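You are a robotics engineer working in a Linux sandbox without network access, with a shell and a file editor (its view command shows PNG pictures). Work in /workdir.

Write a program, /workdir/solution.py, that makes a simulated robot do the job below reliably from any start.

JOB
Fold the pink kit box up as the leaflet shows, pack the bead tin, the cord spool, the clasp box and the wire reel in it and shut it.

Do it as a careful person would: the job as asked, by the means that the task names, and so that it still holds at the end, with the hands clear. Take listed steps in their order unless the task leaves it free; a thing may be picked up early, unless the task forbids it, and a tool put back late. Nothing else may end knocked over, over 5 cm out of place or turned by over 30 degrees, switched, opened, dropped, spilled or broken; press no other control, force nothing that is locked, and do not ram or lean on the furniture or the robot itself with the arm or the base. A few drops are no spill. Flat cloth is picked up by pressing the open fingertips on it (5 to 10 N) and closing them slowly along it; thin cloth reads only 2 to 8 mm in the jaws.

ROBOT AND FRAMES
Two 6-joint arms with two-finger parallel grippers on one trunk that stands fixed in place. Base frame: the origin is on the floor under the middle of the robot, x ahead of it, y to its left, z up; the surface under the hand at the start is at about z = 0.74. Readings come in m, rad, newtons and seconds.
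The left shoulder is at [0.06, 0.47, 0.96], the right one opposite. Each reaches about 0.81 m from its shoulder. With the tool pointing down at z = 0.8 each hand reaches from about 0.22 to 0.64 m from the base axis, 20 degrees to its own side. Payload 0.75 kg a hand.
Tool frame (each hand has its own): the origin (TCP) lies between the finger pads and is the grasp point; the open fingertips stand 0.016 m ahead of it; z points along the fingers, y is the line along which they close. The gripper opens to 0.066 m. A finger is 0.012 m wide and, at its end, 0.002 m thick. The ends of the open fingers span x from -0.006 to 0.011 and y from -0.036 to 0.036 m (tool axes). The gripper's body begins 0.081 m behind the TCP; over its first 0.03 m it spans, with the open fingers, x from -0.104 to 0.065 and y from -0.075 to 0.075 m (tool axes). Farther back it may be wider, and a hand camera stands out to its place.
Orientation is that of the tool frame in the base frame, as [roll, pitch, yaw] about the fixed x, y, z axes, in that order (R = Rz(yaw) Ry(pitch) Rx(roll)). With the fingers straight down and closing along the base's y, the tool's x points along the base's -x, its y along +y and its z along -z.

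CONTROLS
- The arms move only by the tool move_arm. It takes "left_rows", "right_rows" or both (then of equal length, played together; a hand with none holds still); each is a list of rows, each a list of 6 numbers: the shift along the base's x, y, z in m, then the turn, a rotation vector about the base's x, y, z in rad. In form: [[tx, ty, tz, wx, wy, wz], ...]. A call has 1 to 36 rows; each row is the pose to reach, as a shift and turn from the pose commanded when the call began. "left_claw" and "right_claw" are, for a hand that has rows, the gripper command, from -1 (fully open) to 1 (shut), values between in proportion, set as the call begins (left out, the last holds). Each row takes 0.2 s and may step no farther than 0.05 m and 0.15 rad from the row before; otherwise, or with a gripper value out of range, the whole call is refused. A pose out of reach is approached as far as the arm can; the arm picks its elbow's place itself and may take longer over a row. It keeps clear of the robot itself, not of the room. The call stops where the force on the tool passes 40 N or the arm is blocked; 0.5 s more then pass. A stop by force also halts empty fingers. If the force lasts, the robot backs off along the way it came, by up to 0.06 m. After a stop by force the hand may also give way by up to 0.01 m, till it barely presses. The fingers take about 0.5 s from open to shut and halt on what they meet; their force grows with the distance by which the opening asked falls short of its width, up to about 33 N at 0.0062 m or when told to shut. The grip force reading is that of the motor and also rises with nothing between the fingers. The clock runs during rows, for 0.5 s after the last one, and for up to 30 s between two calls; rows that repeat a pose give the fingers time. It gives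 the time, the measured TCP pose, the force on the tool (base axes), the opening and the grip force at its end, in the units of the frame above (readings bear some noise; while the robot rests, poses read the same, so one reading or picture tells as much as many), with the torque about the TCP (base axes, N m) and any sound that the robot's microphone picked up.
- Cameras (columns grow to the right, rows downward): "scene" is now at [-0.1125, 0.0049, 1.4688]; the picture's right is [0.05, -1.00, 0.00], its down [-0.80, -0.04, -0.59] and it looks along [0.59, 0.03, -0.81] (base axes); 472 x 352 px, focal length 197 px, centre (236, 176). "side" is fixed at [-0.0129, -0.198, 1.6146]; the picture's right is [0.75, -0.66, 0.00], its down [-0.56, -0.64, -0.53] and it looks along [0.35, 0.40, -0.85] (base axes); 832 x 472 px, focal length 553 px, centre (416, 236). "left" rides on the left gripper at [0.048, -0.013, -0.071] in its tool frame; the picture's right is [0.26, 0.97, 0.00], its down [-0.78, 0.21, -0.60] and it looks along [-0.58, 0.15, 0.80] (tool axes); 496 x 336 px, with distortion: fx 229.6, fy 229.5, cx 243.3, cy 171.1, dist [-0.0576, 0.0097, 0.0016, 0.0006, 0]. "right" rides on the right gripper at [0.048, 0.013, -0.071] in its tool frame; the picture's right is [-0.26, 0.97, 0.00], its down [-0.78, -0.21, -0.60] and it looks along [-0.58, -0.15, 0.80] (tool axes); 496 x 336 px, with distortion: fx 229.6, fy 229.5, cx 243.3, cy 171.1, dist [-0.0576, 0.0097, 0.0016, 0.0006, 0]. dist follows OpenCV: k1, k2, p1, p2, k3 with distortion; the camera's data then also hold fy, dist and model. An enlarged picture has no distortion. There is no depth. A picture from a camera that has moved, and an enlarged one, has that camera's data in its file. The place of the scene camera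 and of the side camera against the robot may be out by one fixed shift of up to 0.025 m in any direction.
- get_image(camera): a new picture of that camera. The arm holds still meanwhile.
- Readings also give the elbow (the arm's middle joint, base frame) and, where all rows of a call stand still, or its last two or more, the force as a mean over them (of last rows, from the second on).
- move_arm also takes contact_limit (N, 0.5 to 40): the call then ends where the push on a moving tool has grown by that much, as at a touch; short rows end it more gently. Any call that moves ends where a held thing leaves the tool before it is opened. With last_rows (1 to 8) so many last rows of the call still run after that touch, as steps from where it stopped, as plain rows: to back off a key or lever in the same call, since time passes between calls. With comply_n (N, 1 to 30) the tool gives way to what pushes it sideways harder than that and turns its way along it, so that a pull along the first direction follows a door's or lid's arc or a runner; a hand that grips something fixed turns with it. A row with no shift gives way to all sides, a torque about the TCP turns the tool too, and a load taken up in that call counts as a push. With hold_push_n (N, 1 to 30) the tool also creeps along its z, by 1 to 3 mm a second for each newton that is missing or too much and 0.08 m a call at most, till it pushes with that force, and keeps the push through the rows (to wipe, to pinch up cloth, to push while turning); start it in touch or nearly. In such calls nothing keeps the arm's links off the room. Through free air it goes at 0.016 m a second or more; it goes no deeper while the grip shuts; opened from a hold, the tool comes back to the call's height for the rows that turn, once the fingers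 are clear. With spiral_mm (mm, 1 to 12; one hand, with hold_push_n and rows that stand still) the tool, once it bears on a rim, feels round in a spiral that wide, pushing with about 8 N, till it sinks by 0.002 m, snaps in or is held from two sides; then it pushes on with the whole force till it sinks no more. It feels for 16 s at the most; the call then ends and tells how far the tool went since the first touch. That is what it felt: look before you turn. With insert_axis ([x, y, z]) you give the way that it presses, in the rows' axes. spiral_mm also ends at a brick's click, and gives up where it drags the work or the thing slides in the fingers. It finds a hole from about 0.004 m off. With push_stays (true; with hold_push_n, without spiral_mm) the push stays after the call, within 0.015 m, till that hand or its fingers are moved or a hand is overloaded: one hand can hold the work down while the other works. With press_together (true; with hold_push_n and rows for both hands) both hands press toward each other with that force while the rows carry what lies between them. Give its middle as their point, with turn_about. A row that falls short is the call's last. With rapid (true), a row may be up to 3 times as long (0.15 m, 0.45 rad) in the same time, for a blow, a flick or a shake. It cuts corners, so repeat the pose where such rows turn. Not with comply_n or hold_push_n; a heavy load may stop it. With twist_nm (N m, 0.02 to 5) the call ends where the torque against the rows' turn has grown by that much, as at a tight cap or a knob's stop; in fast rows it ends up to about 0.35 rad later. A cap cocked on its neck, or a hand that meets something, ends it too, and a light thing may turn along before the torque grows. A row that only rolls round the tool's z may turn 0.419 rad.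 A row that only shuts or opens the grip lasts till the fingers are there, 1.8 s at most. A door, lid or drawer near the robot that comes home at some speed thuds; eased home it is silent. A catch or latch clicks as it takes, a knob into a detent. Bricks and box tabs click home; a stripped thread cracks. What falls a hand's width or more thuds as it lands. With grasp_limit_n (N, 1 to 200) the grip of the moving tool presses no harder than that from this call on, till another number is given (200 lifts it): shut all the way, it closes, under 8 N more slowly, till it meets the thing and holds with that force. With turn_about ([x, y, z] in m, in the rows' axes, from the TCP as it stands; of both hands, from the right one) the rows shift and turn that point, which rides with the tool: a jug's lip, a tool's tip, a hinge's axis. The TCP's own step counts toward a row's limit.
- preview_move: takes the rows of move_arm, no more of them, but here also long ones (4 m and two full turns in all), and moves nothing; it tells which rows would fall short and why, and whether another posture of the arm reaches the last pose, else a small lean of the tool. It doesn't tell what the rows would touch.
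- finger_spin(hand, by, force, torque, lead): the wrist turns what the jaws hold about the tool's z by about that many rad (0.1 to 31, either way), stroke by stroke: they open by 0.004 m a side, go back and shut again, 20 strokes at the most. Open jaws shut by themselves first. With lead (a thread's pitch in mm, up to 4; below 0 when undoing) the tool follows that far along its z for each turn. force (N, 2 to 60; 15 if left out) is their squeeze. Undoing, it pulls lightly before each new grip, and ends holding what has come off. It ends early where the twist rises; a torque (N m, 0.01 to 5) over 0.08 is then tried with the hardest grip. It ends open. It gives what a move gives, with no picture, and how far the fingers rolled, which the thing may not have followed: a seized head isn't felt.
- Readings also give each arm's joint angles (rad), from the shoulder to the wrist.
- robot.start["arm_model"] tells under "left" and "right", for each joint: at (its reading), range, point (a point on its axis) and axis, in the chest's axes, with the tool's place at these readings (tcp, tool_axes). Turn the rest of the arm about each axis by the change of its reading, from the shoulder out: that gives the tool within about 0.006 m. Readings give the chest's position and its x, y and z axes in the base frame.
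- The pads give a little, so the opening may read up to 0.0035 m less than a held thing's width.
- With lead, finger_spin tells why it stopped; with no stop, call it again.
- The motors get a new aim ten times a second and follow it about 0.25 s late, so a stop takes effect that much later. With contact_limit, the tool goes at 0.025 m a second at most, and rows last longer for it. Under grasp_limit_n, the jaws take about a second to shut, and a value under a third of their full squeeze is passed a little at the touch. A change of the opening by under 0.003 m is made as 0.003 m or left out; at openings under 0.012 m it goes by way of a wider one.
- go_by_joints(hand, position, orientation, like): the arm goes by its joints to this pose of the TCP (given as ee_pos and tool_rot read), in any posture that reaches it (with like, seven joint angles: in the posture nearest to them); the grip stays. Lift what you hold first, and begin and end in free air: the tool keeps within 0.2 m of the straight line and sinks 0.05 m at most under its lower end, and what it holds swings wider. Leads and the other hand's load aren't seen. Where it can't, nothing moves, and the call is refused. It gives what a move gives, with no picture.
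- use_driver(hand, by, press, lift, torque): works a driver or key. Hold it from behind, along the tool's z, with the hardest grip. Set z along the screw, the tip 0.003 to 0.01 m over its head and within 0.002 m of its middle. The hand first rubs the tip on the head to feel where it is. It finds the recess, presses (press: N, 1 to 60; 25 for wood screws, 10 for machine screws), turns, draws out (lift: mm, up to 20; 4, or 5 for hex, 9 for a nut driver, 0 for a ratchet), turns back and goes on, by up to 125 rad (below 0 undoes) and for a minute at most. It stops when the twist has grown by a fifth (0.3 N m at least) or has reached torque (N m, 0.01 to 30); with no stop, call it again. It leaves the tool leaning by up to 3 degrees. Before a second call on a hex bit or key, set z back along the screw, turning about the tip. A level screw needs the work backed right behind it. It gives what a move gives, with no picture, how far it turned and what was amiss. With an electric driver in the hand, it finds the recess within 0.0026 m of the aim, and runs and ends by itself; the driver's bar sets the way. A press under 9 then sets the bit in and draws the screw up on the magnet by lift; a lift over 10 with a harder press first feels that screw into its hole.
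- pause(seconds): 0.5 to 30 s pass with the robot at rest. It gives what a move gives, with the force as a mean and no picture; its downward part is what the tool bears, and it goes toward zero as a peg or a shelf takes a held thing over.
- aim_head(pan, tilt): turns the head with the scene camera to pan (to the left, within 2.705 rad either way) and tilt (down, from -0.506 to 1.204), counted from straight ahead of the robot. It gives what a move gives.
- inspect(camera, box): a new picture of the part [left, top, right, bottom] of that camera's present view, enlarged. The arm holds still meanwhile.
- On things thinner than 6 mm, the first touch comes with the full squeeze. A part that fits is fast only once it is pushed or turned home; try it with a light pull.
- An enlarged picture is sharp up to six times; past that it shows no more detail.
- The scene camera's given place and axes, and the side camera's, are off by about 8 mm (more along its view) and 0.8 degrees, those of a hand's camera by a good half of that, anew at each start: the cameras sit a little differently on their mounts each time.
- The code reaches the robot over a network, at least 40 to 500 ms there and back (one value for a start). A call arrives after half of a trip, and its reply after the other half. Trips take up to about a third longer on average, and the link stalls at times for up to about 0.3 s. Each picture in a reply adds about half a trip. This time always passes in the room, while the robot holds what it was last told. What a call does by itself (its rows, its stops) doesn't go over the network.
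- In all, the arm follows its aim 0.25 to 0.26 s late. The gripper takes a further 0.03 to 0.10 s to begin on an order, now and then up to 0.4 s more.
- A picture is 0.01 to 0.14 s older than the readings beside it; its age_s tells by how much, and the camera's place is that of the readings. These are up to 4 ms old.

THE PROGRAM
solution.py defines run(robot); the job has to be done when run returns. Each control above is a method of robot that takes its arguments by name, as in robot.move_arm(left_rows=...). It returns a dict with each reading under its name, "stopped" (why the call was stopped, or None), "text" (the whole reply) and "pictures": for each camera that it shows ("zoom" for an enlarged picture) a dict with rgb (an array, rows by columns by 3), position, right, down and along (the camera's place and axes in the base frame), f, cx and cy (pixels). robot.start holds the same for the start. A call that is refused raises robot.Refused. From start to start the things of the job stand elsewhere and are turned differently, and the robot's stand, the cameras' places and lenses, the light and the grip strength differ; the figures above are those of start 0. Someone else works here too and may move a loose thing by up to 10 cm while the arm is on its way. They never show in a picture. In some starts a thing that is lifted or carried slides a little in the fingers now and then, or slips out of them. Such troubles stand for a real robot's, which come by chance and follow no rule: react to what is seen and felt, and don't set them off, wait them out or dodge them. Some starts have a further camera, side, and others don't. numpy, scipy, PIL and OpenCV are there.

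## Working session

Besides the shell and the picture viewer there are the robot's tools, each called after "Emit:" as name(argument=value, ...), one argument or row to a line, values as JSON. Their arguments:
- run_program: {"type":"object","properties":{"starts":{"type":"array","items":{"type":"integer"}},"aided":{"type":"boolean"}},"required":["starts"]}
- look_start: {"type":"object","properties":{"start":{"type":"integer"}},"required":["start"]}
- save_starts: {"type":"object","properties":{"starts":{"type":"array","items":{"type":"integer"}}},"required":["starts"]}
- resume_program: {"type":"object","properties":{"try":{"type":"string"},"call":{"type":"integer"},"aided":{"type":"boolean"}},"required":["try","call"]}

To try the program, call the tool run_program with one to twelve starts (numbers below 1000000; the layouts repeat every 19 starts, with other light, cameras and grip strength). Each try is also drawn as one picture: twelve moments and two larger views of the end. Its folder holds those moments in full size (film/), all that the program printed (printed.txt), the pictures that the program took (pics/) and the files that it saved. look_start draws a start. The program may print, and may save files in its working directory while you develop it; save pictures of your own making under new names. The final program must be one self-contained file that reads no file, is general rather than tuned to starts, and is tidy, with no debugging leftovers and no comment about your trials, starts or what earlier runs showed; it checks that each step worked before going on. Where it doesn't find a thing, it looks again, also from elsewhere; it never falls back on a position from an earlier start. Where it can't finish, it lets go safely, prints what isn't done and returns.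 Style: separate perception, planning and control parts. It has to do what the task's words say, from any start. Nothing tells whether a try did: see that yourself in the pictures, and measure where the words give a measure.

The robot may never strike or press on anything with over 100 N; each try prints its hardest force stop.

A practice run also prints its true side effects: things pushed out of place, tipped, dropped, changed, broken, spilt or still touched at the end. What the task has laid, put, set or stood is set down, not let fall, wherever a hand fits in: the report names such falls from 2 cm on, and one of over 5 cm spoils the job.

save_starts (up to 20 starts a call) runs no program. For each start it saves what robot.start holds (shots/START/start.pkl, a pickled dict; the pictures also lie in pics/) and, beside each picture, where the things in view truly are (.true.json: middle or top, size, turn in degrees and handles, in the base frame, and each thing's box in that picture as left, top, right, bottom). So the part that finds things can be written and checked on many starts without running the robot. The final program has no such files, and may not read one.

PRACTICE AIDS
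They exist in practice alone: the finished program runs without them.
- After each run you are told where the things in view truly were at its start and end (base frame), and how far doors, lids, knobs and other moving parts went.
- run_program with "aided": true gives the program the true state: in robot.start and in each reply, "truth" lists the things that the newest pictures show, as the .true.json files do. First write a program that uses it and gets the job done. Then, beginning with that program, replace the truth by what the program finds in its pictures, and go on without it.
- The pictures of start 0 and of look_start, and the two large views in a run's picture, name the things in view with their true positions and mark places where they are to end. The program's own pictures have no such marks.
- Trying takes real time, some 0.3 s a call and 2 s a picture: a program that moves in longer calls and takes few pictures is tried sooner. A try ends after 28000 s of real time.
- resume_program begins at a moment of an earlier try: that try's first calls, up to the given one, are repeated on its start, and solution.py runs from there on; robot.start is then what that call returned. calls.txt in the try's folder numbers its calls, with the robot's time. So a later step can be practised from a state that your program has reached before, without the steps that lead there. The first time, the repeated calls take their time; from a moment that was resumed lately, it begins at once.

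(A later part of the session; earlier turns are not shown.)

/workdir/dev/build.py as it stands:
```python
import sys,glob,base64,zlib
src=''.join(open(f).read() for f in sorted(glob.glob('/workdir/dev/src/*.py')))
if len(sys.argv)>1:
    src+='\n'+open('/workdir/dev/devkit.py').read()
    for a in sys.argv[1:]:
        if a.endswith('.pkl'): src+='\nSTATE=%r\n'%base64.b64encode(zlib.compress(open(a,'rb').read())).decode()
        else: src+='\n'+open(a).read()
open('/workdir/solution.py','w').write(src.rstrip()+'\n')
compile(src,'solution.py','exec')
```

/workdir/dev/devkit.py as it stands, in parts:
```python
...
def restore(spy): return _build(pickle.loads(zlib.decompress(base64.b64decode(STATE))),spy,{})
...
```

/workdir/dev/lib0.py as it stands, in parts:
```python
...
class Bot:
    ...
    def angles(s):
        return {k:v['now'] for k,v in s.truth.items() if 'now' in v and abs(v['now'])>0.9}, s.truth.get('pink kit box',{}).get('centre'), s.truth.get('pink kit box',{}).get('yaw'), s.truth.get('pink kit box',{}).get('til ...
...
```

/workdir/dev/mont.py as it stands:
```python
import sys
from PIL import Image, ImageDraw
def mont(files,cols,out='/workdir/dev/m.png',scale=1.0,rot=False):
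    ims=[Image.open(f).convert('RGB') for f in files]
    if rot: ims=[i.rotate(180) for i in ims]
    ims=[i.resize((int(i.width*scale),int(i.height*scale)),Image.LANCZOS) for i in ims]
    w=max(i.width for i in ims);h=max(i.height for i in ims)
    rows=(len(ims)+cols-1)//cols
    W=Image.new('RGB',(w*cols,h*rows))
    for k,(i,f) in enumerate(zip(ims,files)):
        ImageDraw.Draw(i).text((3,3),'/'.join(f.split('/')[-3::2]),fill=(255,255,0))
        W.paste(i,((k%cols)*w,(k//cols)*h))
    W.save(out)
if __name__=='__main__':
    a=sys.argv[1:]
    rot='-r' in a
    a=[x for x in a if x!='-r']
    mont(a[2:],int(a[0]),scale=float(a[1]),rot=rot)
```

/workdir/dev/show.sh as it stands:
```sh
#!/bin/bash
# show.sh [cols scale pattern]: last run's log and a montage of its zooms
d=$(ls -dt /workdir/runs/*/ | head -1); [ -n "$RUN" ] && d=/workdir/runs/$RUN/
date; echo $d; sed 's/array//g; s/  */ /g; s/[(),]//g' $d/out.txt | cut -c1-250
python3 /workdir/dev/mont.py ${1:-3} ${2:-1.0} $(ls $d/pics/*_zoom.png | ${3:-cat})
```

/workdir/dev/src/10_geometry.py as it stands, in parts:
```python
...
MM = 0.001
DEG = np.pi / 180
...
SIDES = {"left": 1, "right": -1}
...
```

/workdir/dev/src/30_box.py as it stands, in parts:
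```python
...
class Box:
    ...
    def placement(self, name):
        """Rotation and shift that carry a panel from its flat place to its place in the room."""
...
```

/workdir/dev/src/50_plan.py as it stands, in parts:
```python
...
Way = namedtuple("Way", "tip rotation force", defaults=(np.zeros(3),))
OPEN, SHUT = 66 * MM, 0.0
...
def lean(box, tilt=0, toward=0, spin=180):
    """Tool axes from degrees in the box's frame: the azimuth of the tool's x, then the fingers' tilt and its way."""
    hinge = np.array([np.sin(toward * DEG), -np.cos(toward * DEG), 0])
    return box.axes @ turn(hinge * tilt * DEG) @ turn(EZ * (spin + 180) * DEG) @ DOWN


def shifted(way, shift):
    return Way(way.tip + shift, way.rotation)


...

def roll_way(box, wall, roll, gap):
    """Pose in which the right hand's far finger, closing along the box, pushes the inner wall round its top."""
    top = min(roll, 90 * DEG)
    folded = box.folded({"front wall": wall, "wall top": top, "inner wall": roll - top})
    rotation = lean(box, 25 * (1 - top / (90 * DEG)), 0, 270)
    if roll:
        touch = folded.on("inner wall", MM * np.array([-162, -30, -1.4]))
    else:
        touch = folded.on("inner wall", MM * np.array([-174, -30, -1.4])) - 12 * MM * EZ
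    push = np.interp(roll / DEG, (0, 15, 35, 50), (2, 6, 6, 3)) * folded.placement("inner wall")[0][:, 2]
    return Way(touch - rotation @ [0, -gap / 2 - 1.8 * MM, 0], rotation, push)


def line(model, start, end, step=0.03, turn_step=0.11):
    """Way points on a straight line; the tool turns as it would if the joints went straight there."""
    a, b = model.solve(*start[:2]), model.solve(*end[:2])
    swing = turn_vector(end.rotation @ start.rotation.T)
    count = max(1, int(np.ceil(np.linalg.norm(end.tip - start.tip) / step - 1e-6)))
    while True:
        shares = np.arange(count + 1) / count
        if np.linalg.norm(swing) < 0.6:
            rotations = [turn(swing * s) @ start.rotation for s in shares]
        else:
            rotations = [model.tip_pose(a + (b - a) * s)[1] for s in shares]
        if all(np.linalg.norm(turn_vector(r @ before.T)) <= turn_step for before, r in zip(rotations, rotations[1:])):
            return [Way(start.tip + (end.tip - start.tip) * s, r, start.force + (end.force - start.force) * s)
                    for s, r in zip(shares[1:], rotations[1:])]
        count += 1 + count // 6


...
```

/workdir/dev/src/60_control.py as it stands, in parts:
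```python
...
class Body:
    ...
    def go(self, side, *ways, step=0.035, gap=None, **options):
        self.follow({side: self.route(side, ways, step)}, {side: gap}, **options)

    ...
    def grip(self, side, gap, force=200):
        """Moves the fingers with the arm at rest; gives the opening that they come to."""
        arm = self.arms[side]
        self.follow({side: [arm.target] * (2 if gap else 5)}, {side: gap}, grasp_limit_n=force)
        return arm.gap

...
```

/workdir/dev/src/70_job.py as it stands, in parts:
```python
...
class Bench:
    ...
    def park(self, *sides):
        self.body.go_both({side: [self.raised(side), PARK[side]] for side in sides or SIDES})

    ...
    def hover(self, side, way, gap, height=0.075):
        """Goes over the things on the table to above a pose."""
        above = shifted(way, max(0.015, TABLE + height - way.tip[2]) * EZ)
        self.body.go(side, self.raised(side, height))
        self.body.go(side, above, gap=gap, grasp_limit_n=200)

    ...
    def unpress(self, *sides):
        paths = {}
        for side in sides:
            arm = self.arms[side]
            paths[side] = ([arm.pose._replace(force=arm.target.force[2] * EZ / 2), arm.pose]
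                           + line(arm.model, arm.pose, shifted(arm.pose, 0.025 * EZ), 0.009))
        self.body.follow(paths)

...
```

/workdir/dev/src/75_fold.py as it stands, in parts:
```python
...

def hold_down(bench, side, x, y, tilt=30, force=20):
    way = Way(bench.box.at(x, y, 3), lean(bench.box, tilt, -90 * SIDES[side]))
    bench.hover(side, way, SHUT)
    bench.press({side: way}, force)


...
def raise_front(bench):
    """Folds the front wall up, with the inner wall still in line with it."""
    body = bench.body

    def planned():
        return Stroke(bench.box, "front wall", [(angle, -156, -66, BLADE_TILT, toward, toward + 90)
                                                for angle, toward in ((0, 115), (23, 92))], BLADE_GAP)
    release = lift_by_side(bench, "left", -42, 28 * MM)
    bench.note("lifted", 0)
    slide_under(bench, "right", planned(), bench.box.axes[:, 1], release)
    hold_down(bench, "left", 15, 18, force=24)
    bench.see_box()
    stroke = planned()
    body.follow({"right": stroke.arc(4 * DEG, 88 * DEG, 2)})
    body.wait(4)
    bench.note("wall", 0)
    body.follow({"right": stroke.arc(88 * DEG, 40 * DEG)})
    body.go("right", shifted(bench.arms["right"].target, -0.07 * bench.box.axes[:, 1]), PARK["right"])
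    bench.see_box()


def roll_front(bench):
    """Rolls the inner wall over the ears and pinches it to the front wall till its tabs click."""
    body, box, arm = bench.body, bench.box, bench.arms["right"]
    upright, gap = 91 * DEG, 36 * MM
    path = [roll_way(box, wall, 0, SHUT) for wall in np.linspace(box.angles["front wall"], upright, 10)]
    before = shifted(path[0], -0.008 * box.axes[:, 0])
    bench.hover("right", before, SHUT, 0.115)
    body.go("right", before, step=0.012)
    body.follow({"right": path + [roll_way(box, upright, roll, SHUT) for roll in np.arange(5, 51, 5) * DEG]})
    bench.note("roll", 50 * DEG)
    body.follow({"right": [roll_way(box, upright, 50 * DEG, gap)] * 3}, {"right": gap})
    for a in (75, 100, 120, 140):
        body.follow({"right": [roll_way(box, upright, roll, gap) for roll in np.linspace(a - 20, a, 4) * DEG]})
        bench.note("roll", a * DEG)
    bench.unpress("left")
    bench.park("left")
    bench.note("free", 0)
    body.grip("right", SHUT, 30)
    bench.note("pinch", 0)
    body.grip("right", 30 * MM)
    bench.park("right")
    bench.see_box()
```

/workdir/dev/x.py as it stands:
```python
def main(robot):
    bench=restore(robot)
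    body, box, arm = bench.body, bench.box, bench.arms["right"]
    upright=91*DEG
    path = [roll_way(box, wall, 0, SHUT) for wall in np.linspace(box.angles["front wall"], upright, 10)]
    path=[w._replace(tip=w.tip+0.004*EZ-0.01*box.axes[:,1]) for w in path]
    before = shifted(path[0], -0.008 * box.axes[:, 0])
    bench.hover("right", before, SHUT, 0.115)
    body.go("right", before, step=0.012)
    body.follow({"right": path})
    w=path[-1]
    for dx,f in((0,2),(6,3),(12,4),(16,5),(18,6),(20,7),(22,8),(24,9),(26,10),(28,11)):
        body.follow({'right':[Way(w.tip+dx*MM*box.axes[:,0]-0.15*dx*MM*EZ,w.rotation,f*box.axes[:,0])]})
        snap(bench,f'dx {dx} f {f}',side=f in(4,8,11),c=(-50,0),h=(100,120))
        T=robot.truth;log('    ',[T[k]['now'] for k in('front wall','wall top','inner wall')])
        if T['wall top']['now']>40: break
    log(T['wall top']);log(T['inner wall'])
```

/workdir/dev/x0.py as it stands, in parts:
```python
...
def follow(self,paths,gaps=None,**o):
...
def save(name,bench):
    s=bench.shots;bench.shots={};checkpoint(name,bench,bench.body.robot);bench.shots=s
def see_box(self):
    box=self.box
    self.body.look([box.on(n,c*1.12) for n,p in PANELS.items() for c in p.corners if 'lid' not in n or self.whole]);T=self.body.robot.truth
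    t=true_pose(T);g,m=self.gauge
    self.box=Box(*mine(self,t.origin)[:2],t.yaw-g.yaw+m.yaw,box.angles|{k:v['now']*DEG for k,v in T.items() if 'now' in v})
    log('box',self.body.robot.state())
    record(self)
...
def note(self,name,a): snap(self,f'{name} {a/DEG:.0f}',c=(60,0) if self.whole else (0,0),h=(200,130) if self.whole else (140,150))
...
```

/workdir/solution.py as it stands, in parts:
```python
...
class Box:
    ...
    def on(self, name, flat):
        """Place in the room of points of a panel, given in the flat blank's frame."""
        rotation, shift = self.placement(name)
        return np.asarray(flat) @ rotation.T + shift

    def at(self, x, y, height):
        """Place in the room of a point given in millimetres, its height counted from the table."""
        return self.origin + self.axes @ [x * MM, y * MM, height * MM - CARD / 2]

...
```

```bash
cd /workdir && dev/show.sh 3 0.9 "tail -n 6"
```

```text
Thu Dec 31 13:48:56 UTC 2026
/workdir/runs/036_start7/
dx 0 f 2 [279 t550] fw=90 iw=3 lbe=83 lfe=90 ls=83 rbe=91 rfe=90 rs=83 wt=4 [0.373 0.013 0.741] -6.0 tilt 0 'l' [13.9 10.8 3.6] [ 1.4 -0.5 19.6] 0.0 'r' [-69.8 -40.  95.3] [-3.6 -7.1 0.2] 0.0
 [90.0 3.7 2.9]
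dx 6 f 3 [281 t552] fw=91 iw=6 lbe=83 lfe=91 ls=83 rbe=91 rfe=91 rs=83 wt=8 [0.373 0.013 0.741] -6.0 tilt 0 'l' [13.9 10.8 3.6] [-0.  -0.5 19.4] 0.0 'r' [-63.3 -40.1 94.5] [-4.1 -6.6 1.3] 0.0
 [90.6 7.8 6.5]
dx 12 f 4 [283 t553] fw=91 iw=10 lbe=83 lfe=96 ls=83 rbe=91 rfe=96 rs=83 wt=12 [0.373 0.013 0.741] -6.0 tilt 0 'l' [13.9 10.8 3.6] [ 0.8 -1.5 18.8] 0.0 'r' [-55.7 -40.  94.4] [-4.7 -6.6 2.5] 0.0
 [91.1 11.8 10.0]
dx 16 f 5 [287 t555] fw=91 iw=10 lbe=83 lfe=97 ls=83 rbe=91 rfe=96 rs=83 wt=12 [0.373 0.013 0.741] -6.0 tilt 0 'l' [14.  11.  3.6] [ 1.3 -1.7 18.6] 0.0 'r' [-55.  -38.5 94.2] [-6.2 -6.2 4.3] 0.0
 [91.1 12.0 10.3]
dx 18 f 6 [289 t556] fw=91 iw=10 lbe=83 lfe=97 ls=83 rbe=91 rfe=97 rs=83 wt=12 [0.373 0.014 0.741] -6.0 tilt 0 'l' [14.  11.1 3.5] [ 1.6 -1.2 19.4] 0.0 'r' [-54.6 -38.2 94.1] [-8.8 -8.  4.5] 0.0
 [91.2 12.2 10.4]
dx 20 f 7 [291 t558] fw=91 iw=10 lbe=83 lfe=98 ls=83 rbe=91 rfe=97 rs=83 wt=12 [0.373 0.014 0.741] -6.0 tilt 0 'l' [14.2 11.1 3.5] [ 1.2 -2.2 19.8] 0.0 'r' [-54.2 -38.3 94.2] [-9.4 -8.2 4. ] 0.0
 [91.2 12.2 10.4]
dx 22 f 8 [293 t559] fw=91 iw=10 lbe=83 lfe=100 ls=83 rbe=91 rfe=99 rs=82 wt=12 [0.374 0.014 0.741] -6.0 tilt 0 'l' [15.2 11.7 3.3] [ 2.6 -1.4 18.2] 0.0 'r' [-52.7 -37.7 93.9] [-10.8 -9.7 4.7] 0.0
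 [91.4 12.2 10.4]
dx 24 f 9 [296 t561] fw=92 iw=10 lbe=83 lfe=102 ls=83 rbe=91 rfe=101 rs=82 wt=12 [0.376 0.015 0.741] -5.0 tilt 0 'l' [15.8 12.4 3.4] [ 3.2 -1.8 19.9] 0.0 'r' [-51.  -37.7 94. ] [-11.1 -6.6 3.9] 0.0
 [91.6 12.2 10.3]
dx 26 f 10 [298 t562] fw=92 iw=10 lbe=83 lfe=103 ls=83 rbe=91 rfe=103 rs=82 wt=12 [0.377 0.015 0.741] -5.0 tilt 0 'l' [17.3 13.2 3.3] [ 2.6 -2.1 18.2] 0.0 'r' [-49.2 -37.2 94.3] [-12.1 -8.  4.3] 0.0
 [91.8 12.1 10.3]
dx 28 f 11 [300 t564] fw=92 iw=10 lbe=83 lfe=106 ls=83 rbe=91 rfe=105 rs=82 wt=12 [0.38 0.016 0.741] -3.0 tilt 0 'l' [19.8 15.1 3.4] [ 4.  -2.1 18.1] 0.0 'r' [-45.1 -36.8 94.3] [-11.3 -3.7 3. ] 0.0
 [92.1 12.1 10.1]
{'name': 'pink kit box wall top' 'centre': [0.311 0.021 0.792] 'moves': 'turns' 'axis': [0.06 1.0 0.0] 'pivot': [0.31 0.021 0.788] 'now': 12.1 'shut_open': [90.0 0.0]}
{'name': 'pink kit box inner wall' 'centre': [0.322 0.02 0.816] 'handles': [[0.328 0.02 0.83]] 'moves': 'turns' 'axis': [0.06 1.0 0.0] 'pivot': [0.312 0.021 0.795] 'now': 10.1 'shut_open': [90.0 0.0]}
```

View /workdir/dev/m.png

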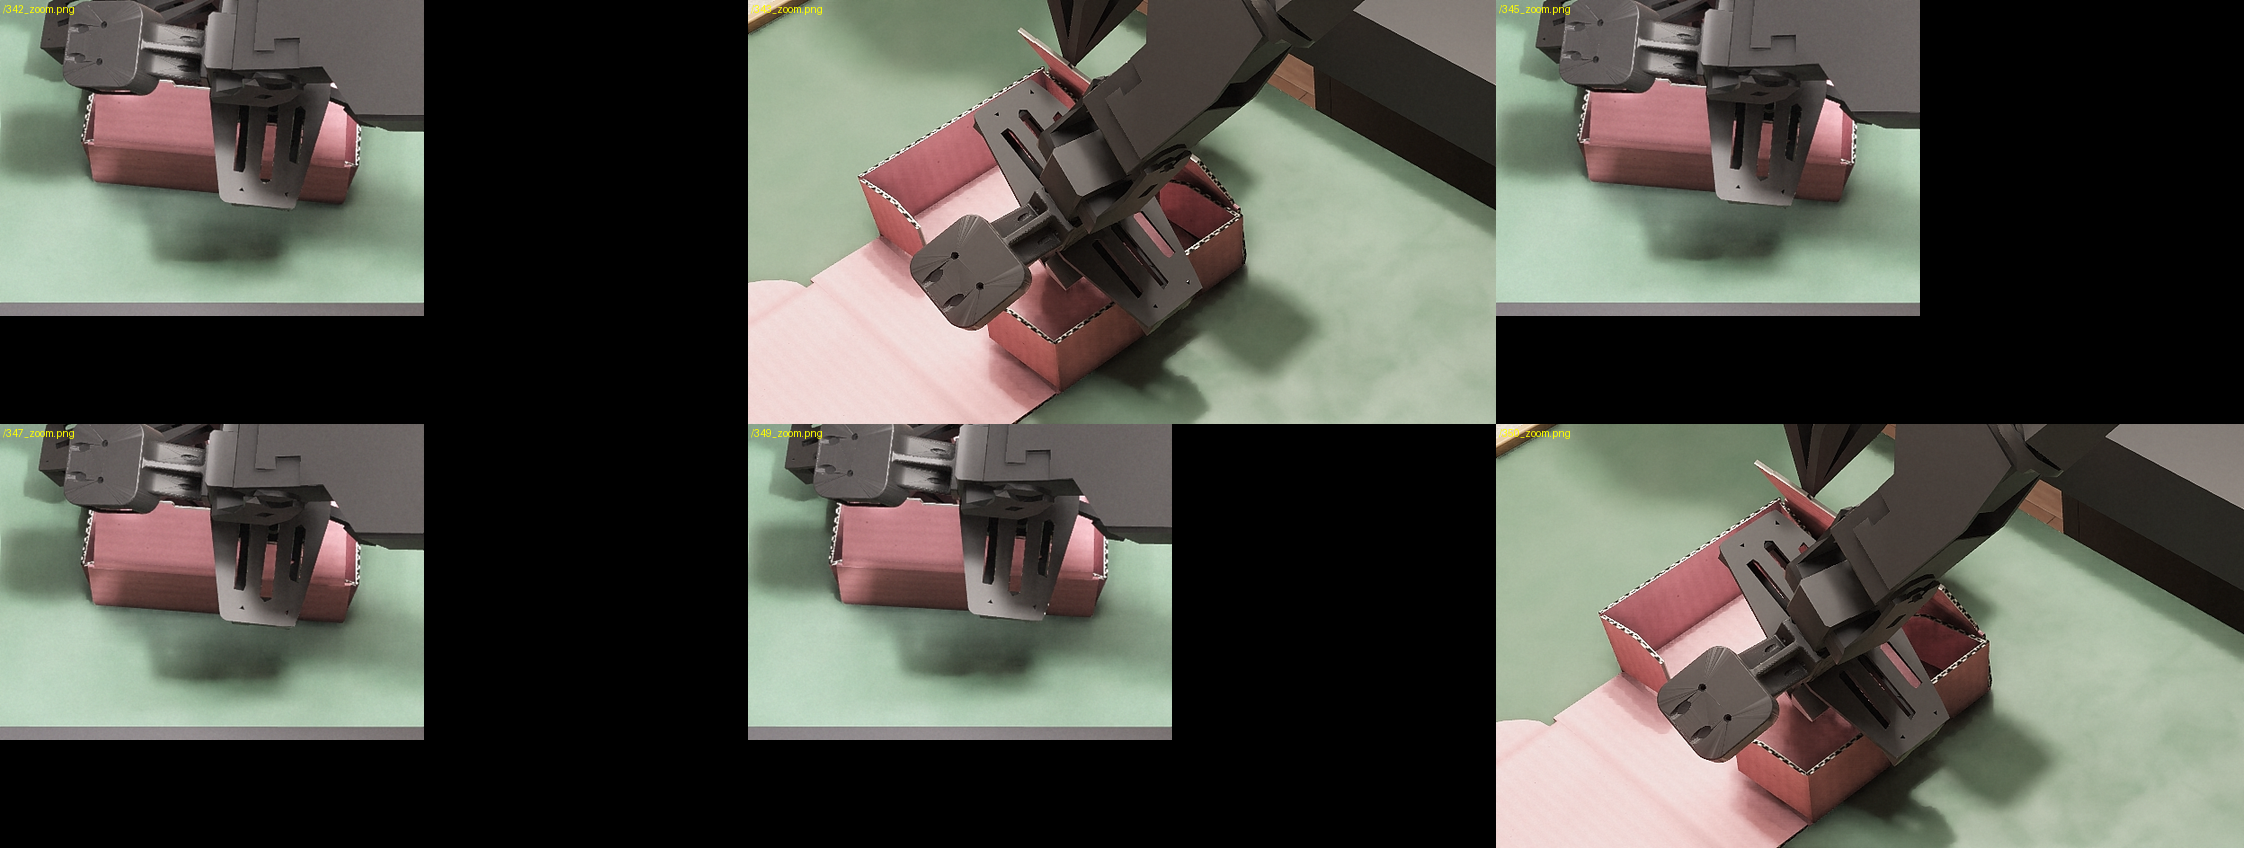

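```bash
cd /workdir && python3 - <<'E'
p='dev/src/75_fold.py';s=open(p).read()
s=s.replace('''def hold_down(bench, side, x, y, tilt=30, force=20):
    way = Way(bench.box.at(x, y, 3), lean(bench.box, tilt, -90 * SIDES[side]))''','''def hold_down(bench, side, x, y, force=20, toward=90):
    way = Way(bench.box.at(x, y, 3), lean(bench.box, 30, -toward * SIDES[side]))''')
s=s.replace('hold_down(bench, "left", 15, 18, force=24)','hold_down(bench, "left", 14, 18, force=24, toward=130)')
open(p,'w').write(s)
p='dev/src/50_plan.py';s=open(p).read()
s=s.replace("(2, 6, 6, 3)","(2, 5, 5, 3)")
open(p,'w').write(s)
open('dev/x.py','w').write('''def main(robot):
    bench=restore(robot)
    bench.unpress('left')
    hold_down(bench, "left", 14, 18, force=24, toward=130)
    roll_front(bench);save('tray',bench)
''')
E
python3 dev/build.py dev/x0.py dev/x.py runs/034_start7/ck_front.pkl
```

```text
(no output)
```

Emit:
resume_program(
  try="034_start7",
  call=273,
  aided=true,
)

```text
start 7: the program ran to its end; ended at 570 s after 20 calls; force stops 1, the hardest at 46 N; side effects: kit board was pushed out of place; kit box is still touched; kit box roll is still touched; kit box inner is still touched; picture: runs/037_start7/film.png
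truly, at the start (base frame, m): pink kit box middle [0.348, 0.189, 0.741], turned -125.0 degrees; bead tin middle [0.381, -0.132, 0.759], turned -5.0 degrees; pink kit box inside top [0.349, 0.188, 0.743], turned -125.0 degrees; cord spool middle [0.302, -0.125, 0.759], turned -5.0 degrees; clasp box middle [0.294, -0.204, 0.759], turned -5.0 degrees; wire reel middle [0.374, -0.212, 0.758], turned -5.0 degrees; pink kit box right side middle [0.284, 0.099, 0.741], turned to 0.0 degrees (shut 90.0, open 0.0); pink kit box right back ear middle [0.361, 0.044, 0.741], turned to 0.0 degrees (shut 90.0, open 0.0); pink kit box back wall middle [0.425, 0.134, 0.741], turned to -0.0 degrees (shut 90.0, open 0.0); goods board middle [0.338, -0.168, 0.745], turned -5.0 degrees; pink kit box right front ear middle [0.204, 0.155, 0.741], turned to -0.0 degrees (shut 90.0, open 0.0); pink kit box front wall middle [0.27, 0.244, 0.741], turned to -0.0 degrees (shut 90.0, open 0.0); pink kit box right lid wing middle [0.443, -0.002, 0.741], turned to 0.0 degrees (shut 90.0, open 0.0); pink kit box wall top middle [0.248, 0.259, 0.741], turned to -0.0 degrees (shut 90.0, open 0.0); pink kit box lid middle [0.499, 0.081, 0.741], turned to 0.0 degrees (shut 90.0, open 0.0); pink kit box left side middle [0.411, 0.278, 0.741], turned to 0.0 degrees (shut 90.0, open 0.0)
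truly, at the end (base frame, m): pink kit box middle [0.374, 0.013, 0.741], turned -96.0 degrees; bead tin middle [0.367, -0.331, 0.759], turned -5.0 degrees; pink kit box inside top [0.375, 0.013, 0.743], turned -96.0 degrees; cord spool middle [0.287, -0.324, 0.759], turned -5.0 degrees; clasp box middle [0.28, -0.404, 0.759], turned -5.0 degrees; wire reel middle [0.36, -0.41, 0.758], turned -5.0 degrees; pink kit box inner wall middle [0.314, 0.02, 0.816], turned to 1.5 degrees (shut 90.0, open 0.0); pink kit box wall top middle [0.304, 0.021, 0.792], turned to 21.6 degrees (shut 90.0, open 0.0); pink kit box front wall middle [0.303, 0.021, 0.765], turned to 90.1 degrees (shut 90.0, open 0.0); pink kit box right front ear middle [0.3, -0.04, 0.769], turned to 91.4 degrees (shut 90.0, open 0.0); pink kit box left back ear middle [0.452, 0.068, 0.768], turned to 83.0 degrees (shut 90.0, open 0.0); pink kit box left side middle [0.384, 0.102, 0.765], turned to 82.7 degrees (shut 90.0, open 0.0); pink kit box back wall middle [0.468, 0.003, 0.742], turned to 0.0 degrees (shut 90.0, open 0.0); pink kit box right side middle [0.364, -0.076, 0.765], turned to 82.2 degrees (shut 90.0, open 0.0); pink kit box left front ear middle [0.313, 0.081, 0.769], turned to 91.2 degrees (shut 90.0, open 0.0); pink kit box right back ear middle [0.434, -0.057, 0.768], turned to 91.4 degrees (shut 90.0, open 0.0)
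truly, parts that move: pink kit box right side turns from 90 (shut) to 0 (open) degrees: 0 at the start, 0 to 82.8 on the way, 82.2 at the end; pink kit box right back ear turns from 90 (shut) to 0 (open) degrees: 0 at the start, 0 to 91.4 on the way, 91.4 at the end; pink kit box back wall turns from 90 (shut) to 0 (open) degrees: -0 at the start, -0 to -0 on the way, 0 at the end; pink kit box right front ear turns from 90 (shut) to 0 (open) degrees: -0 at the start, -0 to 105.2 on the way, 91.4 at the end; pink kit box front wall turns from 90 (shut) to 0 (open) degrees: -0 at the start, -0 to 92.1 on the way, 90.1 at the end; pink kit box right lid wing turns from 90 (shut) to 0 (open) degrees: 0 at the start, 0 to 0 on the way, 0 at the end; pink kit box wall top turns from 90 (shut) to 0 (open) degrees: -0 at the start, -0 to 37.6 on the way, 21.6 at the end; pink kit box lid turns from 90 (shut) to 0 (open) degrees: 0 at the start, 0 to 0 on the way, 0 at the end
EXC
```

```bash
cd /workdir && dev/show.sh 4 0.75 "tail -n 8"
```

```text
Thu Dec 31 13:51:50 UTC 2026
/workdir/runs/037_start7/
roll 50 [285 t561] fw=92 iw=13 lbe=83 lfe=107 ls=83 rbe=91 rfe=105 rs=82 wt=38 [0.374 0.013 0.741] -6.0 tilt 0 'l' [16.5 18.9 5. ] [-2.2 0.9 19.7] 0.0 'r' [-37.6 -31.  77.5] [-4.  -7.1 4.2] 0.0
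roll 75 [288 t564] fw=89 iw=2 lbe=83 lfe=90 ls=83 rbe=91 rfe=91 rs=82 wt=22 [0.374 0.013 0.741] -6.0 tilt 0 'l' [16.5 18.9 5. ] [-2.7 0.4 20.2] 0.0 'r' [-51.6 -28.8 59.4] [-4.6 -6.9 2.2] 36.2
 !! clearance 7 right rail left rail call 289
roll 100 [290 t566] fw=91 iw=2 lbe=83 lfe=92 ls=83 rbe=91 rfe=92 rs=82 wt=21 [0.374 0.013 0.741] -6.0 tilt 0 'l' [16.7 19.  5. ] [-1.1 0.1 19.5] 0.0 'r' [-50.7 -28.5 54.6] [-1.1 -5.9 18.4] 36.2
 !! clearance 8 right rail left rail call 291
roll 120 [292 t568] fw=91 iw=2 lbe=83 lfe=92 ls=83 rbe=91 rfe=92 rs=82 wt=22 [0.374 0.013 0.741] -6.0 tilt 0 'l' [16.6 19.2 5.1] [-1.7 -0.1 20.4] 0.0 'r' [-50.3 -28.3 54.4] [ 0.8 -7.4 31.5] 36.2
 >> 293 stopped in row 4 right hand: the force on the tool passed its limit at 46 N the readings are from after the stop; the commanded pose is now the measured one
Traceback most recent call last:
 File "solution.py" line 1120 in run
 try: mainSpyrobot
 ~~~~^^^^^^^^^^^^
 File "solution.py" line 1219 in main
 roll_frontbench;save'tray'bench
 ~~~~~~~~~~^^^^^^^
 File "solution.py" line 1065 in roll_front
 body.follow{"right": [roll_waybox upright roll gap for roll in np.linspacea - 20 a 4 * DEG]}
 ~~~~~~~~~~~^^^^^^^^^^^^^^^^^^^^^^^^^^^^^^^^^^^^^^^^^^^^^^^^^^^^^^^^^^^^^^^^^^^^^^^^^^^^^^^^^^^^^^^^^^^^
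 File "solution.py" line 1178 in follow
 _followselfpathsgaps**o
 ~~~~~~~^^^^^^^^^^^^^^^^^^^^^
 File "solution.py" line 701 in follow
 raise Failedf"a move was cut short: {reply['stopped'] or 'out of reach'}"
<run_path>.Failed: a move was cut short: stopped in row 4 right hand: the force on the tool passed its limit at 46 N the readings are from after the stop; the commanded pose is now the measured one
```

View /workdir/dev/m.png

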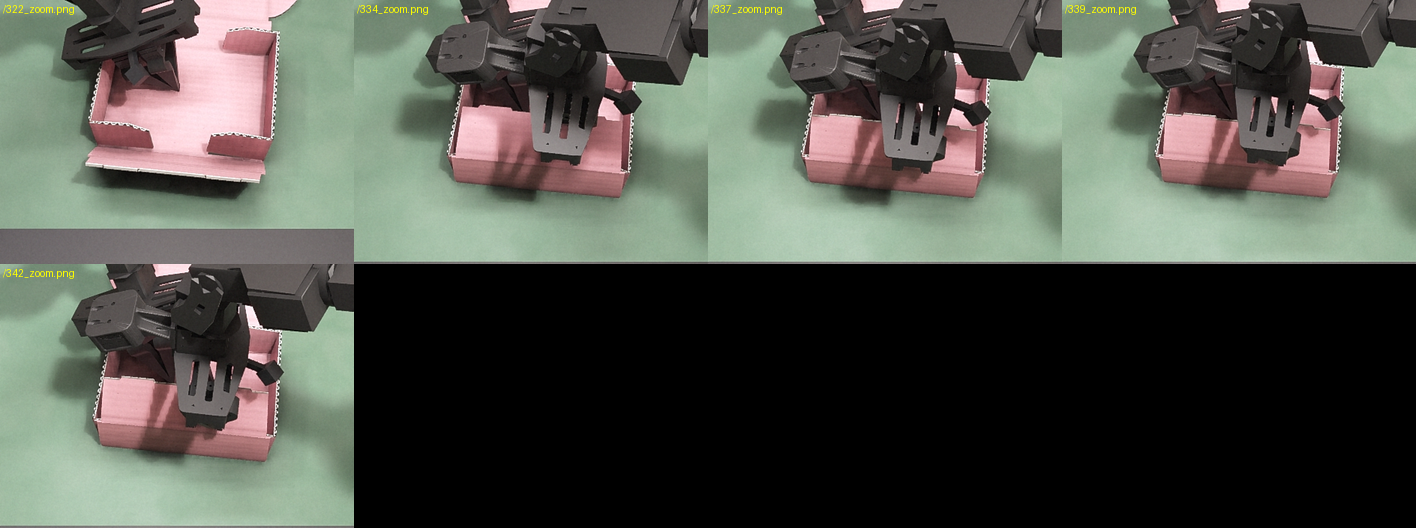

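```bash
cd /workdir && python3 - <<'E'
p='dev/src/50_plan.py';s=open(p).read()
a=s.index('def roll_way(');b=s.index('def line(')
s=s[:a]+'''def roll_way(box, wall, roll, gap):
    """Pose in which the right hand's far finger pushes the front wall and its inner wall to angles in degrees."""
    folded = box.folded({"front wall": wall * DEG, "wall top": min(0.7 * roll, 90) * DEG,
                         "inner wall": max(0.3 * roll, roll - 90) * DEG})
    touch = folded.on("inner wall", MM * np.array([-156, -30, -1.4]))
    behind = 18 * MM * max(0, np.sin((115 - wall - roll) * DEG)) + 1.8 * MM + gap / 2
    push = np.interp(roll, (0, 15, 35, 60), (2, 5.5, 5.5, 4)) * folded.placement("inner wall")[0][:, 2]
    return Way(touch - behind * box.axes[:, 0], lean(box, spin=270), push)


'''+s[b:]
open(p,'w').write(s)
p='dev/src/75_fold.py';s=open(p).read()
a=s.index('def roll_front(')
s=s[:a]+'''def roll_front(bench):
    """Rolls the inner wall over the ears and pinches it to the front wall till its tabs click."""
    body, box, arm = bench.body, bench.box, bench.arms["right"]
    start, gap = box.angles["front wall"] / DEG, 43 * MM
    before = shifted(roll_way(box, start, 0, SHUT), -0.008 * box.axes[:, 0])
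    bench.hover("right", before, SHUT, 0.115)
    body.go("right", before, step=0.012)
    body.follow({"right": [roll_way(box, wall, 0, SHUT) for wall in np.linspace(start, 78, 8)]})
    body.go("right", roll_way(box, 78, 0, gap), step=0.008, gap=gap)
    body.follow({"right": [roll_way(box, min(angle, 91), max(angle - 91, 0), gap) for angle in range(81, 152, 5)]})
    bench.note("roll", 60 * DEG)
    body.follow({"right": [roll_way(box, min(angle, 91), max(angle - 91, 0), gap) for angle in range(156, 212, 5)]})
    bench.note("roll", 120 * DEG)
    for roll, gap in ((140, 33 * MM), (160, 23 * MM)):
        body.go("right", roll_way(box, 91, roll, gap), step=0.004, gap=gap)
        bench.note("roll", roll * DEG)
    bench.unpress("left")
    bench.park("left")
    bench.note("free", 0)
    body.grip("right", SHUT, 30)
    bench.note("pinch", 0)
    body.grip("right", 30 * MM)
    bench.park("right")
    bench.see_box()
'''
open(p,'w').write(s)
E
python3 dev/build.py dev/x0.py dev/x.py runs/034_start7/ck_front.pkl
```

```text
(no output)
```

Emit:
resume_program(
  try="034_start7",
  call=273,
  aided=true,
)

```text
start 7: the program ran to its end; ended at 586 s after 28 calls; force stops 0; side effects: kit board was pushed out of place; picture: runs/038_start7/film.png
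truly, at the start (base frame, m): pink kit box middle [0.348, 0.189, 0.741], turned -125.0 degrees; bead tin middle [0.381, -0.132, 0.759], turned -5.0 degrees; pink kit box inside top [0.349, 0.188, 0.743], turned -125.0 degrees; cord spool middle [0.302, -0.125, 0.759], turned -5.0 degrees; clasp box middle [0.294, -0.204, 0.759], turned -5.0 degrees; wire reel middle [0.374, -0.212, 0.758], turned -5.0 degrees; pink kit box right side middle [0.284, 0.099, 0.741], turned to 0.0 degrees (shut 90.0, open 0.0); pink kit box right back ear middle [0.361, 0.044, 0.741], turned to 0.0 degrees (shut 90.0, open 0.0); pink kit box back wall middle [0.425, 0.134, 0.741], turned to -0.0 degrees (shut 90.0, open 0.0); goods board middle [0.338, -0.168, 0.745], turned -5.0 degrees; pink kit box right front ear middle [0.204, 0.155, 0.741], turned to -0.0 degrees (shut 90.0, open 0.0); pink kit box front wall middle [0.27, 0.244, 0.741], turned to -0.0 degrees (shut 90.0, open 0.0); pink kit box right lid wing middle [0.443, -0.002, 0.741], turned to 0.0 degrees (shut 90.0, open 0.0); pink kit box wall top middle [0.248, 0.259, 0.741], turned to -0.0 degrees (shut 90.0, open 0.0); pink kit box lid middle [0.499, 0.081, 0.741], turned to 0.0 degrees (shut 90.0, open 0.0); pink kit box left side middle [0.411, 0.278, 0.741], turned to 0.0 degrees (shut 90.0, open 0.0)
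truly, at the end (base frame, m): pink kit box middle [0.341, -0.357, 0.782], turned -180.0 degrees; bead tin middle [0.367, -0.331, 0.759], turned -5.0 degrees; pink kit box inside top [0.341, -0.359, 0.783], turned -180.0 degrees; cord spool middle [0.287, -0.324, 0.759], turned -5.0 degrees; clasp box middle [0.28, -0.404, 0.759], turned -5.0 degrees; wire reel middle [0.36, -0.41, 0.758], turned -5.0 degrees; pink kit box inner wall middle [0.339, -0.289, 0.851], turned to 43.1 degrees (shut 90.0, open 0.0); pink kit box wall top middle [0.339, -0.267, 0.839], turned to 51.8 degrees (shut 90.0, open 0.0); pink kit box right front ear middle [0.281, -0.294, 0.817], turned to 88.3 degrees (shut 90.0, open 0.0); pink kit box front wall middle [0.34, -0.276, 0.815], turned to 52.5 degrees (shut 90.0, open 0.0); pink kit box left front ear middle [0.399, -0.293, 0.819], turned to 87.7 degrees (shut 90.0, open 0.0); pink kit box right side middle [0.253, -0.362, 0.803], turned to 86.5 degrees (shut 90.0, open 0.0); pink kit box left side middle [0.429, -0.361, 0.806], turned to 86.6 degrees (shut 90.0, open 0.0); pink kit box right back ear middle [0.28, -0.429, 0.793], turned to 90.8 degrees (shut 90.0, open 0.0); goods board middle [0.323, -0.367, 0.745], turned -5.0 degrees; pink kit box left back ear middle [0.403, -0.432, 0.795], turned to 82.5 degrees (shut 90.0, open 0.0)
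truly, parts that move: pink kit box right side turns from 90 (shut) to 0 (open) degrees: 0 at the start, 0 to 89.2 on the way, 86.5 at the end; pink kit box right back ear turns from 90 (shut) to 0 (open) degrees: 0 at the start, 0 to 91.4 on the way, 90.8 at the end; pink kit box back wall turns from 90 (shut) to 0 (open) degrees: -0 at the start, -0 to 1.5 on the way, 1.5 at the end; pink kit box right front ear turns from 90 (shut) to 0 (open) degrees: -0 at the start, -0 to 106.9 on the way, 88.3 at the end; pink kit box front wall turns from 90 (shut) to 0 (open) degrees: -0 at the start, -0 to 92.2 on the way, 52.5 at the end; pink kit box right lid wing turns from 90 (shut) to 0 (open) degrees: 0 at the start, 0 to 0 on the way, 0 at the end; pink kit box wall top turns from 90 (shut) to 0 (open) degrees: -0 at the start, -0 to 90.6 on the way, 51.8 at the end; pink kit box lid turns from 90 (shut) to 0 (open) degrees: 0 at the start, 0 to 0 on the way, 0 at the end
```

```bash
cd /workdir && dev/show.sh 4 0.75 "tail -n 8"
```

```text
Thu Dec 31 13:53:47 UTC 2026
/workdir/runs/038_start7/
roll 60 [287 t564] fw=92 iw=12 lbe=83 lfe=108 ls=83 rbe=91 rfe=107 rs=82 wt=47 [0.374 0.013 0.741] -6.0 tilt 0 'l' [15.7 18.7 5.1] [-1.1 -0.6 20.3] 0.0 'r' [-61.1 -29.9 69.1] [-4.8 -7.8 3.2] 43.2
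roll 120 [289 t567] fw=92 iw=60 lbe=83 lfe=103 ls=84 rbe=91 rfe=102 rs=84 wt=42 [0.374 0.013 0.741] -6.0 tilt 0 'l' [15.9 18.9 5. ] [ 0.1 -1.  19.6] 0.0 'r' [-57.7 -28.8 48.2] [ 1.4 -4.9 20.4] 43.2
roll 140 [291 t569] fw=88 iw=65 lbe=83 lfe=89 ls=88 rbe=91 rfe=89 rs=88 wt=80 [0.374 0.013 0.741] -6.0 tilt 0 'l' [15.7 18.8 5.1] [-0.5 -0.6 21.1] 0.0 'r' [-64.1 -29.  27.3] [3.  1.  5.9] 33.6
roll 160 [293 t571] fw=89 iw=72 lbe=83 lfe=90 ls=89 rbe=91 rfe=90 rs=89 wt=89 [0.374 0.013 0.741] -6.0 tilt 0 'l' [15.7 18.8 5.1] [-0.9 -2.4 19.9] 0.0 'r' [-65.4 -28.8 22.1] [4.3 0.6 5.8] 23.0
 !! clearance 3 right d405 left cube call 295
free 0 [296 t576] fw=88 iw=67 lbe=83 lfe=90 ls=89 rbe=91 rfe=90 rs=89 wt=91 [0.36 0.016 0.742] -7.0 tilt 0 'r' [-76.7 -26.8 17.5] [1.9 2.4 3.4] 23.0
pinch 0 [298 t578] fw=90 iw=83 lbe=83 lfe=90 ls=89 rbe=91 rfe=90 rs=89 wt=82 [0.361 0.016 0.741] -7.0 tilt 0 'r' [-77.5 -27.1 17.4] [ 0.6 -0.9 4.3] 17.3
box [301 t585] fw=55 iw=43 lbe=82 lfe=88 ls=87 rbe=91 rfe=88 rs=87 wt=52 [0.341 -0.357 0.77] -90.0 tilt 1
CHECKPOINT tray call 301
```

View /workdir/dev/m.png

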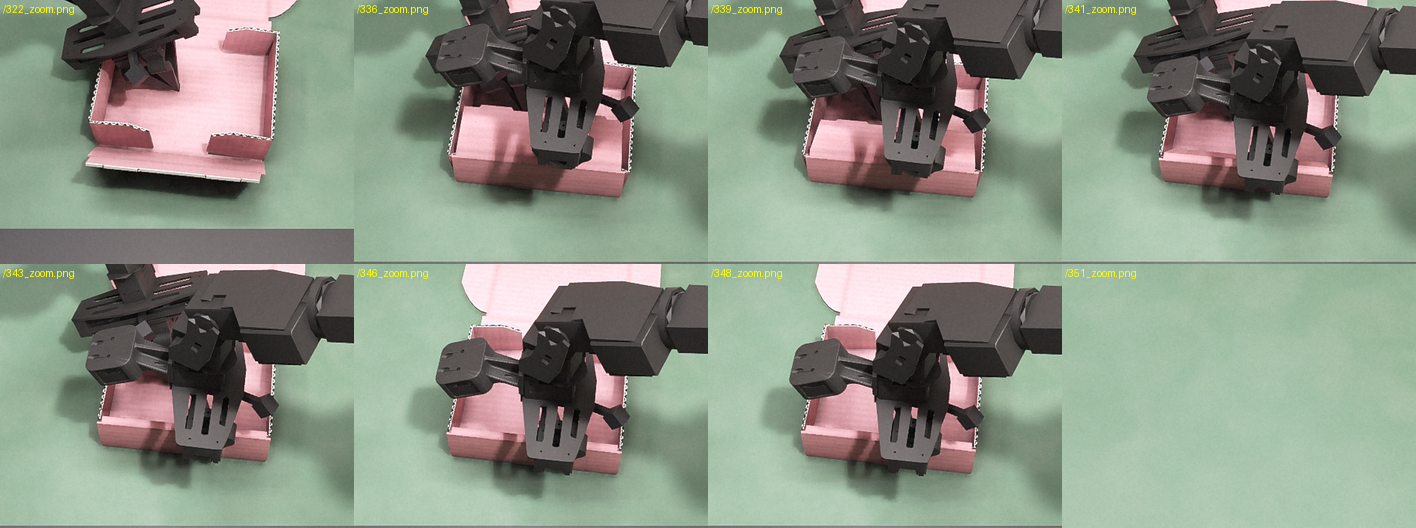

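```bash
cd /workdir && python3 - <<'E'
p='dev/src/75_fold.py';s=open(p).read()
a=s.index('    bench.unpress("left")\n    bench.park("left")')
s=s[:a]+'''    body.go("right", Way(box.at(-68.3, -30, 16), arm.target.rotation), step=0.003, gap=15 * MM)
    bench.note("15", 0)
    body.grip("right", SHUT)
    bench.note("pinch", 0)
    body.grip("right", 24 * MM)
    bench.note("open", 0)
    bench.park("right")
    bench.unpress("left")
    bench.park("left")
    bench.see_box()
'''
open(p,'w').write(s)
E
python3 dev/build.py dev/x0.py dev/x.py runs/034_start7/ck_front.pkl
```

```text
(no output)
```

Emit:
resume_program(
  try="034_start7",
  call=273,
  aided=true,
)

```text
start 7: the program ran to its end; ended at 573 s after 21 calls; force stops 0; side effects: kit board was pushed out of place; kit box is still touched; kit box front is still touched; kit box inner is still touched; picture: runs/039_start7/film.png
truly, at the start (base frame, m): pink kit box middle [0.348, 0.189, 0.741], turned -125.0 degrees; bead tin middle [0.381, -0.132, 0.759], turned -5.0 degrees; pink kit box inside top [0.349, 0.188, 0.743], turned -125.0 degrees; cord spool middle [0.302, -0.125, 0.759], turned -5.0 degrees; clasp box middle [0.294, -0.204, 0.759], turned -5.0 degrees; wire reel middle [0.374, -0.212, 0.758], turned -5.0 degrees; pink kit box right side middle [0.284, 0.099, 0.741], turned to 0.0 degrees (shut 90.0, open 0.0); pink kit box right back ear middle [0.361, 0.044, 0.741], turned to 0.0 degrees (shut 90.0, open 0.0); pink kit box back wall middle [0.425, 0.134, 0.741], turned to -0.0 degrees (shut 90.0, open 0.0); goods board middle [0.338, -0.168, 0.745], turned -5.0 degrees; pink kit box right front ear middle [0.204, 0.155, 0.741], turned to -0.0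 degrees (shut 90.0, open 0.0); pink kit box front wall middle [0.27, 0.244, 0.741], turned to -0.0 degrees (shut 90.0, open 0.0); pink kit box right lid wing middle [0.443, -0.002, 0.741], turned to 0.0 degrees (shut 90.0, open 0.0); pink kit box wall top middle [0.248, 0.259, 0.741], turned to -0.0 degrees (shut 90.0, open 0.0); pink kit box lid middle [0.499, 0.081, 0.741], turned to 0.0 degrees (shut 90.0, open 0.0); pink kit box left side middle [0.411, 0.278, 0.741], turned to 0.0 degrees (shut 90.0, open 0.0)
truly, at the end (base frame, m): pink kit box middle [0.373, 0.013, 0.741], turned -96.0 degrees; bead tin middle [0.367, -0.331, 0.759], turned -5.0 degrees; pink kit box inside top [0.375, 0.013, 0.743], turned -96.0 degrees; cord spool middle [0.287, -0.324, 0.759], turned -5.0 degrees; clasp box middle [0.28, -0.404, 0.759], turned -5.0 degrees; wire reel middle [0.36, -0.41, 0.758], turned -5.0 degrees; pink kit box inner wall middle [0.313, 0.02, 0.769], turned to 100.5 degrees (shut 90.0, open 0.0); pink kit box front wall middle [0.302, 0.021, 0.765], turned to 88.9 degrees (shut 90.0, open 0.0); pink kit box wall top middle [0.305, 0.021, 0.79], turned to 67.8 degrees (shut 90.0, open 0.0); pink kit box right front ear middle [0.299, -0.037, 0.766], turned to 89.5 degrees (shut 90.0, open 0.0); pink kit box left back ear middle [0.451, 0.066, 0.766], turned to 83.0 degrees (shut 90.0, open 0.0); pink kit box left side middle [0.383, 0.1, 0.765], turned to 88.0 degrees (shut 90.0, open 0.0); pink kit box back wall middle [0.468, 0.003, 0.742], turned to 0.0 degrees (shut 90.0, open 0.0); pink kit box left front ear middle [0.312, 0.078, 0.766], turned to 89.5 degrees (shut 90.0, open 0.0); pink kit box right side middle [0.364, -0.074, 0.765], turned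 to 87.9 degrees (shut 90.0, open 0.0); pink kit box right back ear middle [0.434, -0.055, 0.766], turned to 91.4 degrees (shut 90.0, open 0.0)
truly, parts that move: pink kit box right side turns from 90 (shut) to 0 (open) degrees: 0 at the start, 0 to 88.1 on the way, 87.9 at the end; pink kit box right back ear turns from 90 (shut) to 0 (open) degrees: 0 at the start, 0 to 91.4 on the way, 91.4 at the end; pink kit box back wall turns from 90 (shut) to 0 (open) degrees: -0 at the start, -0 to -0 on the way, 0 at the end; pink kit box right front ear turns from 90 (shut) to 0 (open) degrees: -0 at the start, -0 to 107.5 on the way, 89.5 at the end; pink kit box front wall turns from 90 (shut) to 0 (open) degrees: -0 at the start, -0 to 92.2 on the way, 88.9 at the end; pink kit box right lid wing turns from 90 (shut) to 0 (open) degrees: 0 at the start, 0 to 0 on the way, 0 at the end; pink kit box wall top turns from 90 (shut) to 0 (open) degrees: -0 at the start, -0 to 76.7 on the way, 67.8 at the end; pink kit box lid turns from 90 (shut) to 0 (open) degrees: 0 at the start, 0 to 0 on the way, 0 at the end
EXC
```

```bash
cd /workdir && dev/show.sh 4 0.75 "tail -n 4"
```

```text
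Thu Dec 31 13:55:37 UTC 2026
/workdir/runs/039_start7/
roll 60 [287 t564] fw=92 iw=13 lbe=83 lfe=108 ls=83 rbe=91 rfe=108 rs=82 wt=46 [0.374 0.013 0.741] -6.0 tilt 0 'l' [15.5 19.  5. ] [ 0.6 -1.3 20.4] 0.0 'r' [-62.  -30.4 69.5] [-4.6 -7.  4.4] 43.2
roll 120 [289 t567] fw=91 iw=63 lbe=83 lfe=102 ls=84 rbe=91 rfe=102 rs=84 wt=41 [0.374 0.013 0.741] -6.0 tilt 0 'l' [15.7 19.1 4.8] [ 0.4 -1.8 20. ] 0.0 'r' [-58.7 -30.3 47.3] [-2.  -8.6 20.7] 43.2
roll 140 [291 t569] fw=87 iw=70 lbe=83 lfe=89 ls=88 rbe=91 rfe=89 rs=88 wt=74 [0.374 0.013 0.741] -6.0 tilt 0 'l' [15.6 19.1 4.9] [-0.3 -1.3 20.9] 0.0 'r' [-63.3 -29.  27.4] [3.5 1.  6. ] 33.6
roll 160 [293 t571] fw=88 iw=83 lbe=83 lfe=89 ls=88 rbe=91 rfe=89 rs=88 wt=77 [0.374 0.013 0.741] -6.0 tilt 0 'l' [15.5 19.1 4.9] [-0.2 -1.9 19.5] 0.0 'r' [-65.4 -29.6 22. ] [4.5 0.5 5.5] 23.0
 >> 294 stopped in row 2 right hand: the held thing left the tool; the commanded pose is now the measured one
Traceback most recent call last:
 File "solution.py" line 1119 in run
 try: mainSpyrobot
 ~~~~^^^^^^^^^^^^
 File "solution.py" line 1218 in main
 roll_frontbench;save'tray'bench
 ~~~~~~~~~~^^^^^^^
 File "solution.py" line 1066 in roll_front
 body.go"right" Waybox.at-68.3 -30 16 arm.target.rotation step=0.003 gap=15 * MM
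 ~~~~~~~^^^^^^^^^^^^^^^^^^^^^^^^^^^^^^^^^^^^^^^^^^^^^^^^^^^^^^^^^^^^^^^^^^^^^^^^^^^^^^^^^^^^
 File "solution.py" line 706 in go
 self.follow{side: self.routeside ways step} {side: gap} **options
 ~~~~~~~~~~~^^^^^^^^^^^^^^^^^^^^^^^^^^^^^^^^^^^^^^^^^^^^^^^^^^^^^^^^^^^^^^
 File "solution.py" line 1177 in follow
 _followselfpathsgaps**o
 ~~~~~~~^^^^^^^^^^^^^^^^^^^^^
 File "solution.py" line 698 in follow
 raise Failedf"a move was cut short: {reply['stopped'] or 'out of reach'}"
<run_path>.Failed: a move was cut short: stopped in row 2 right hand: the held thing left the tool; the commanded pose is now the measured one
```

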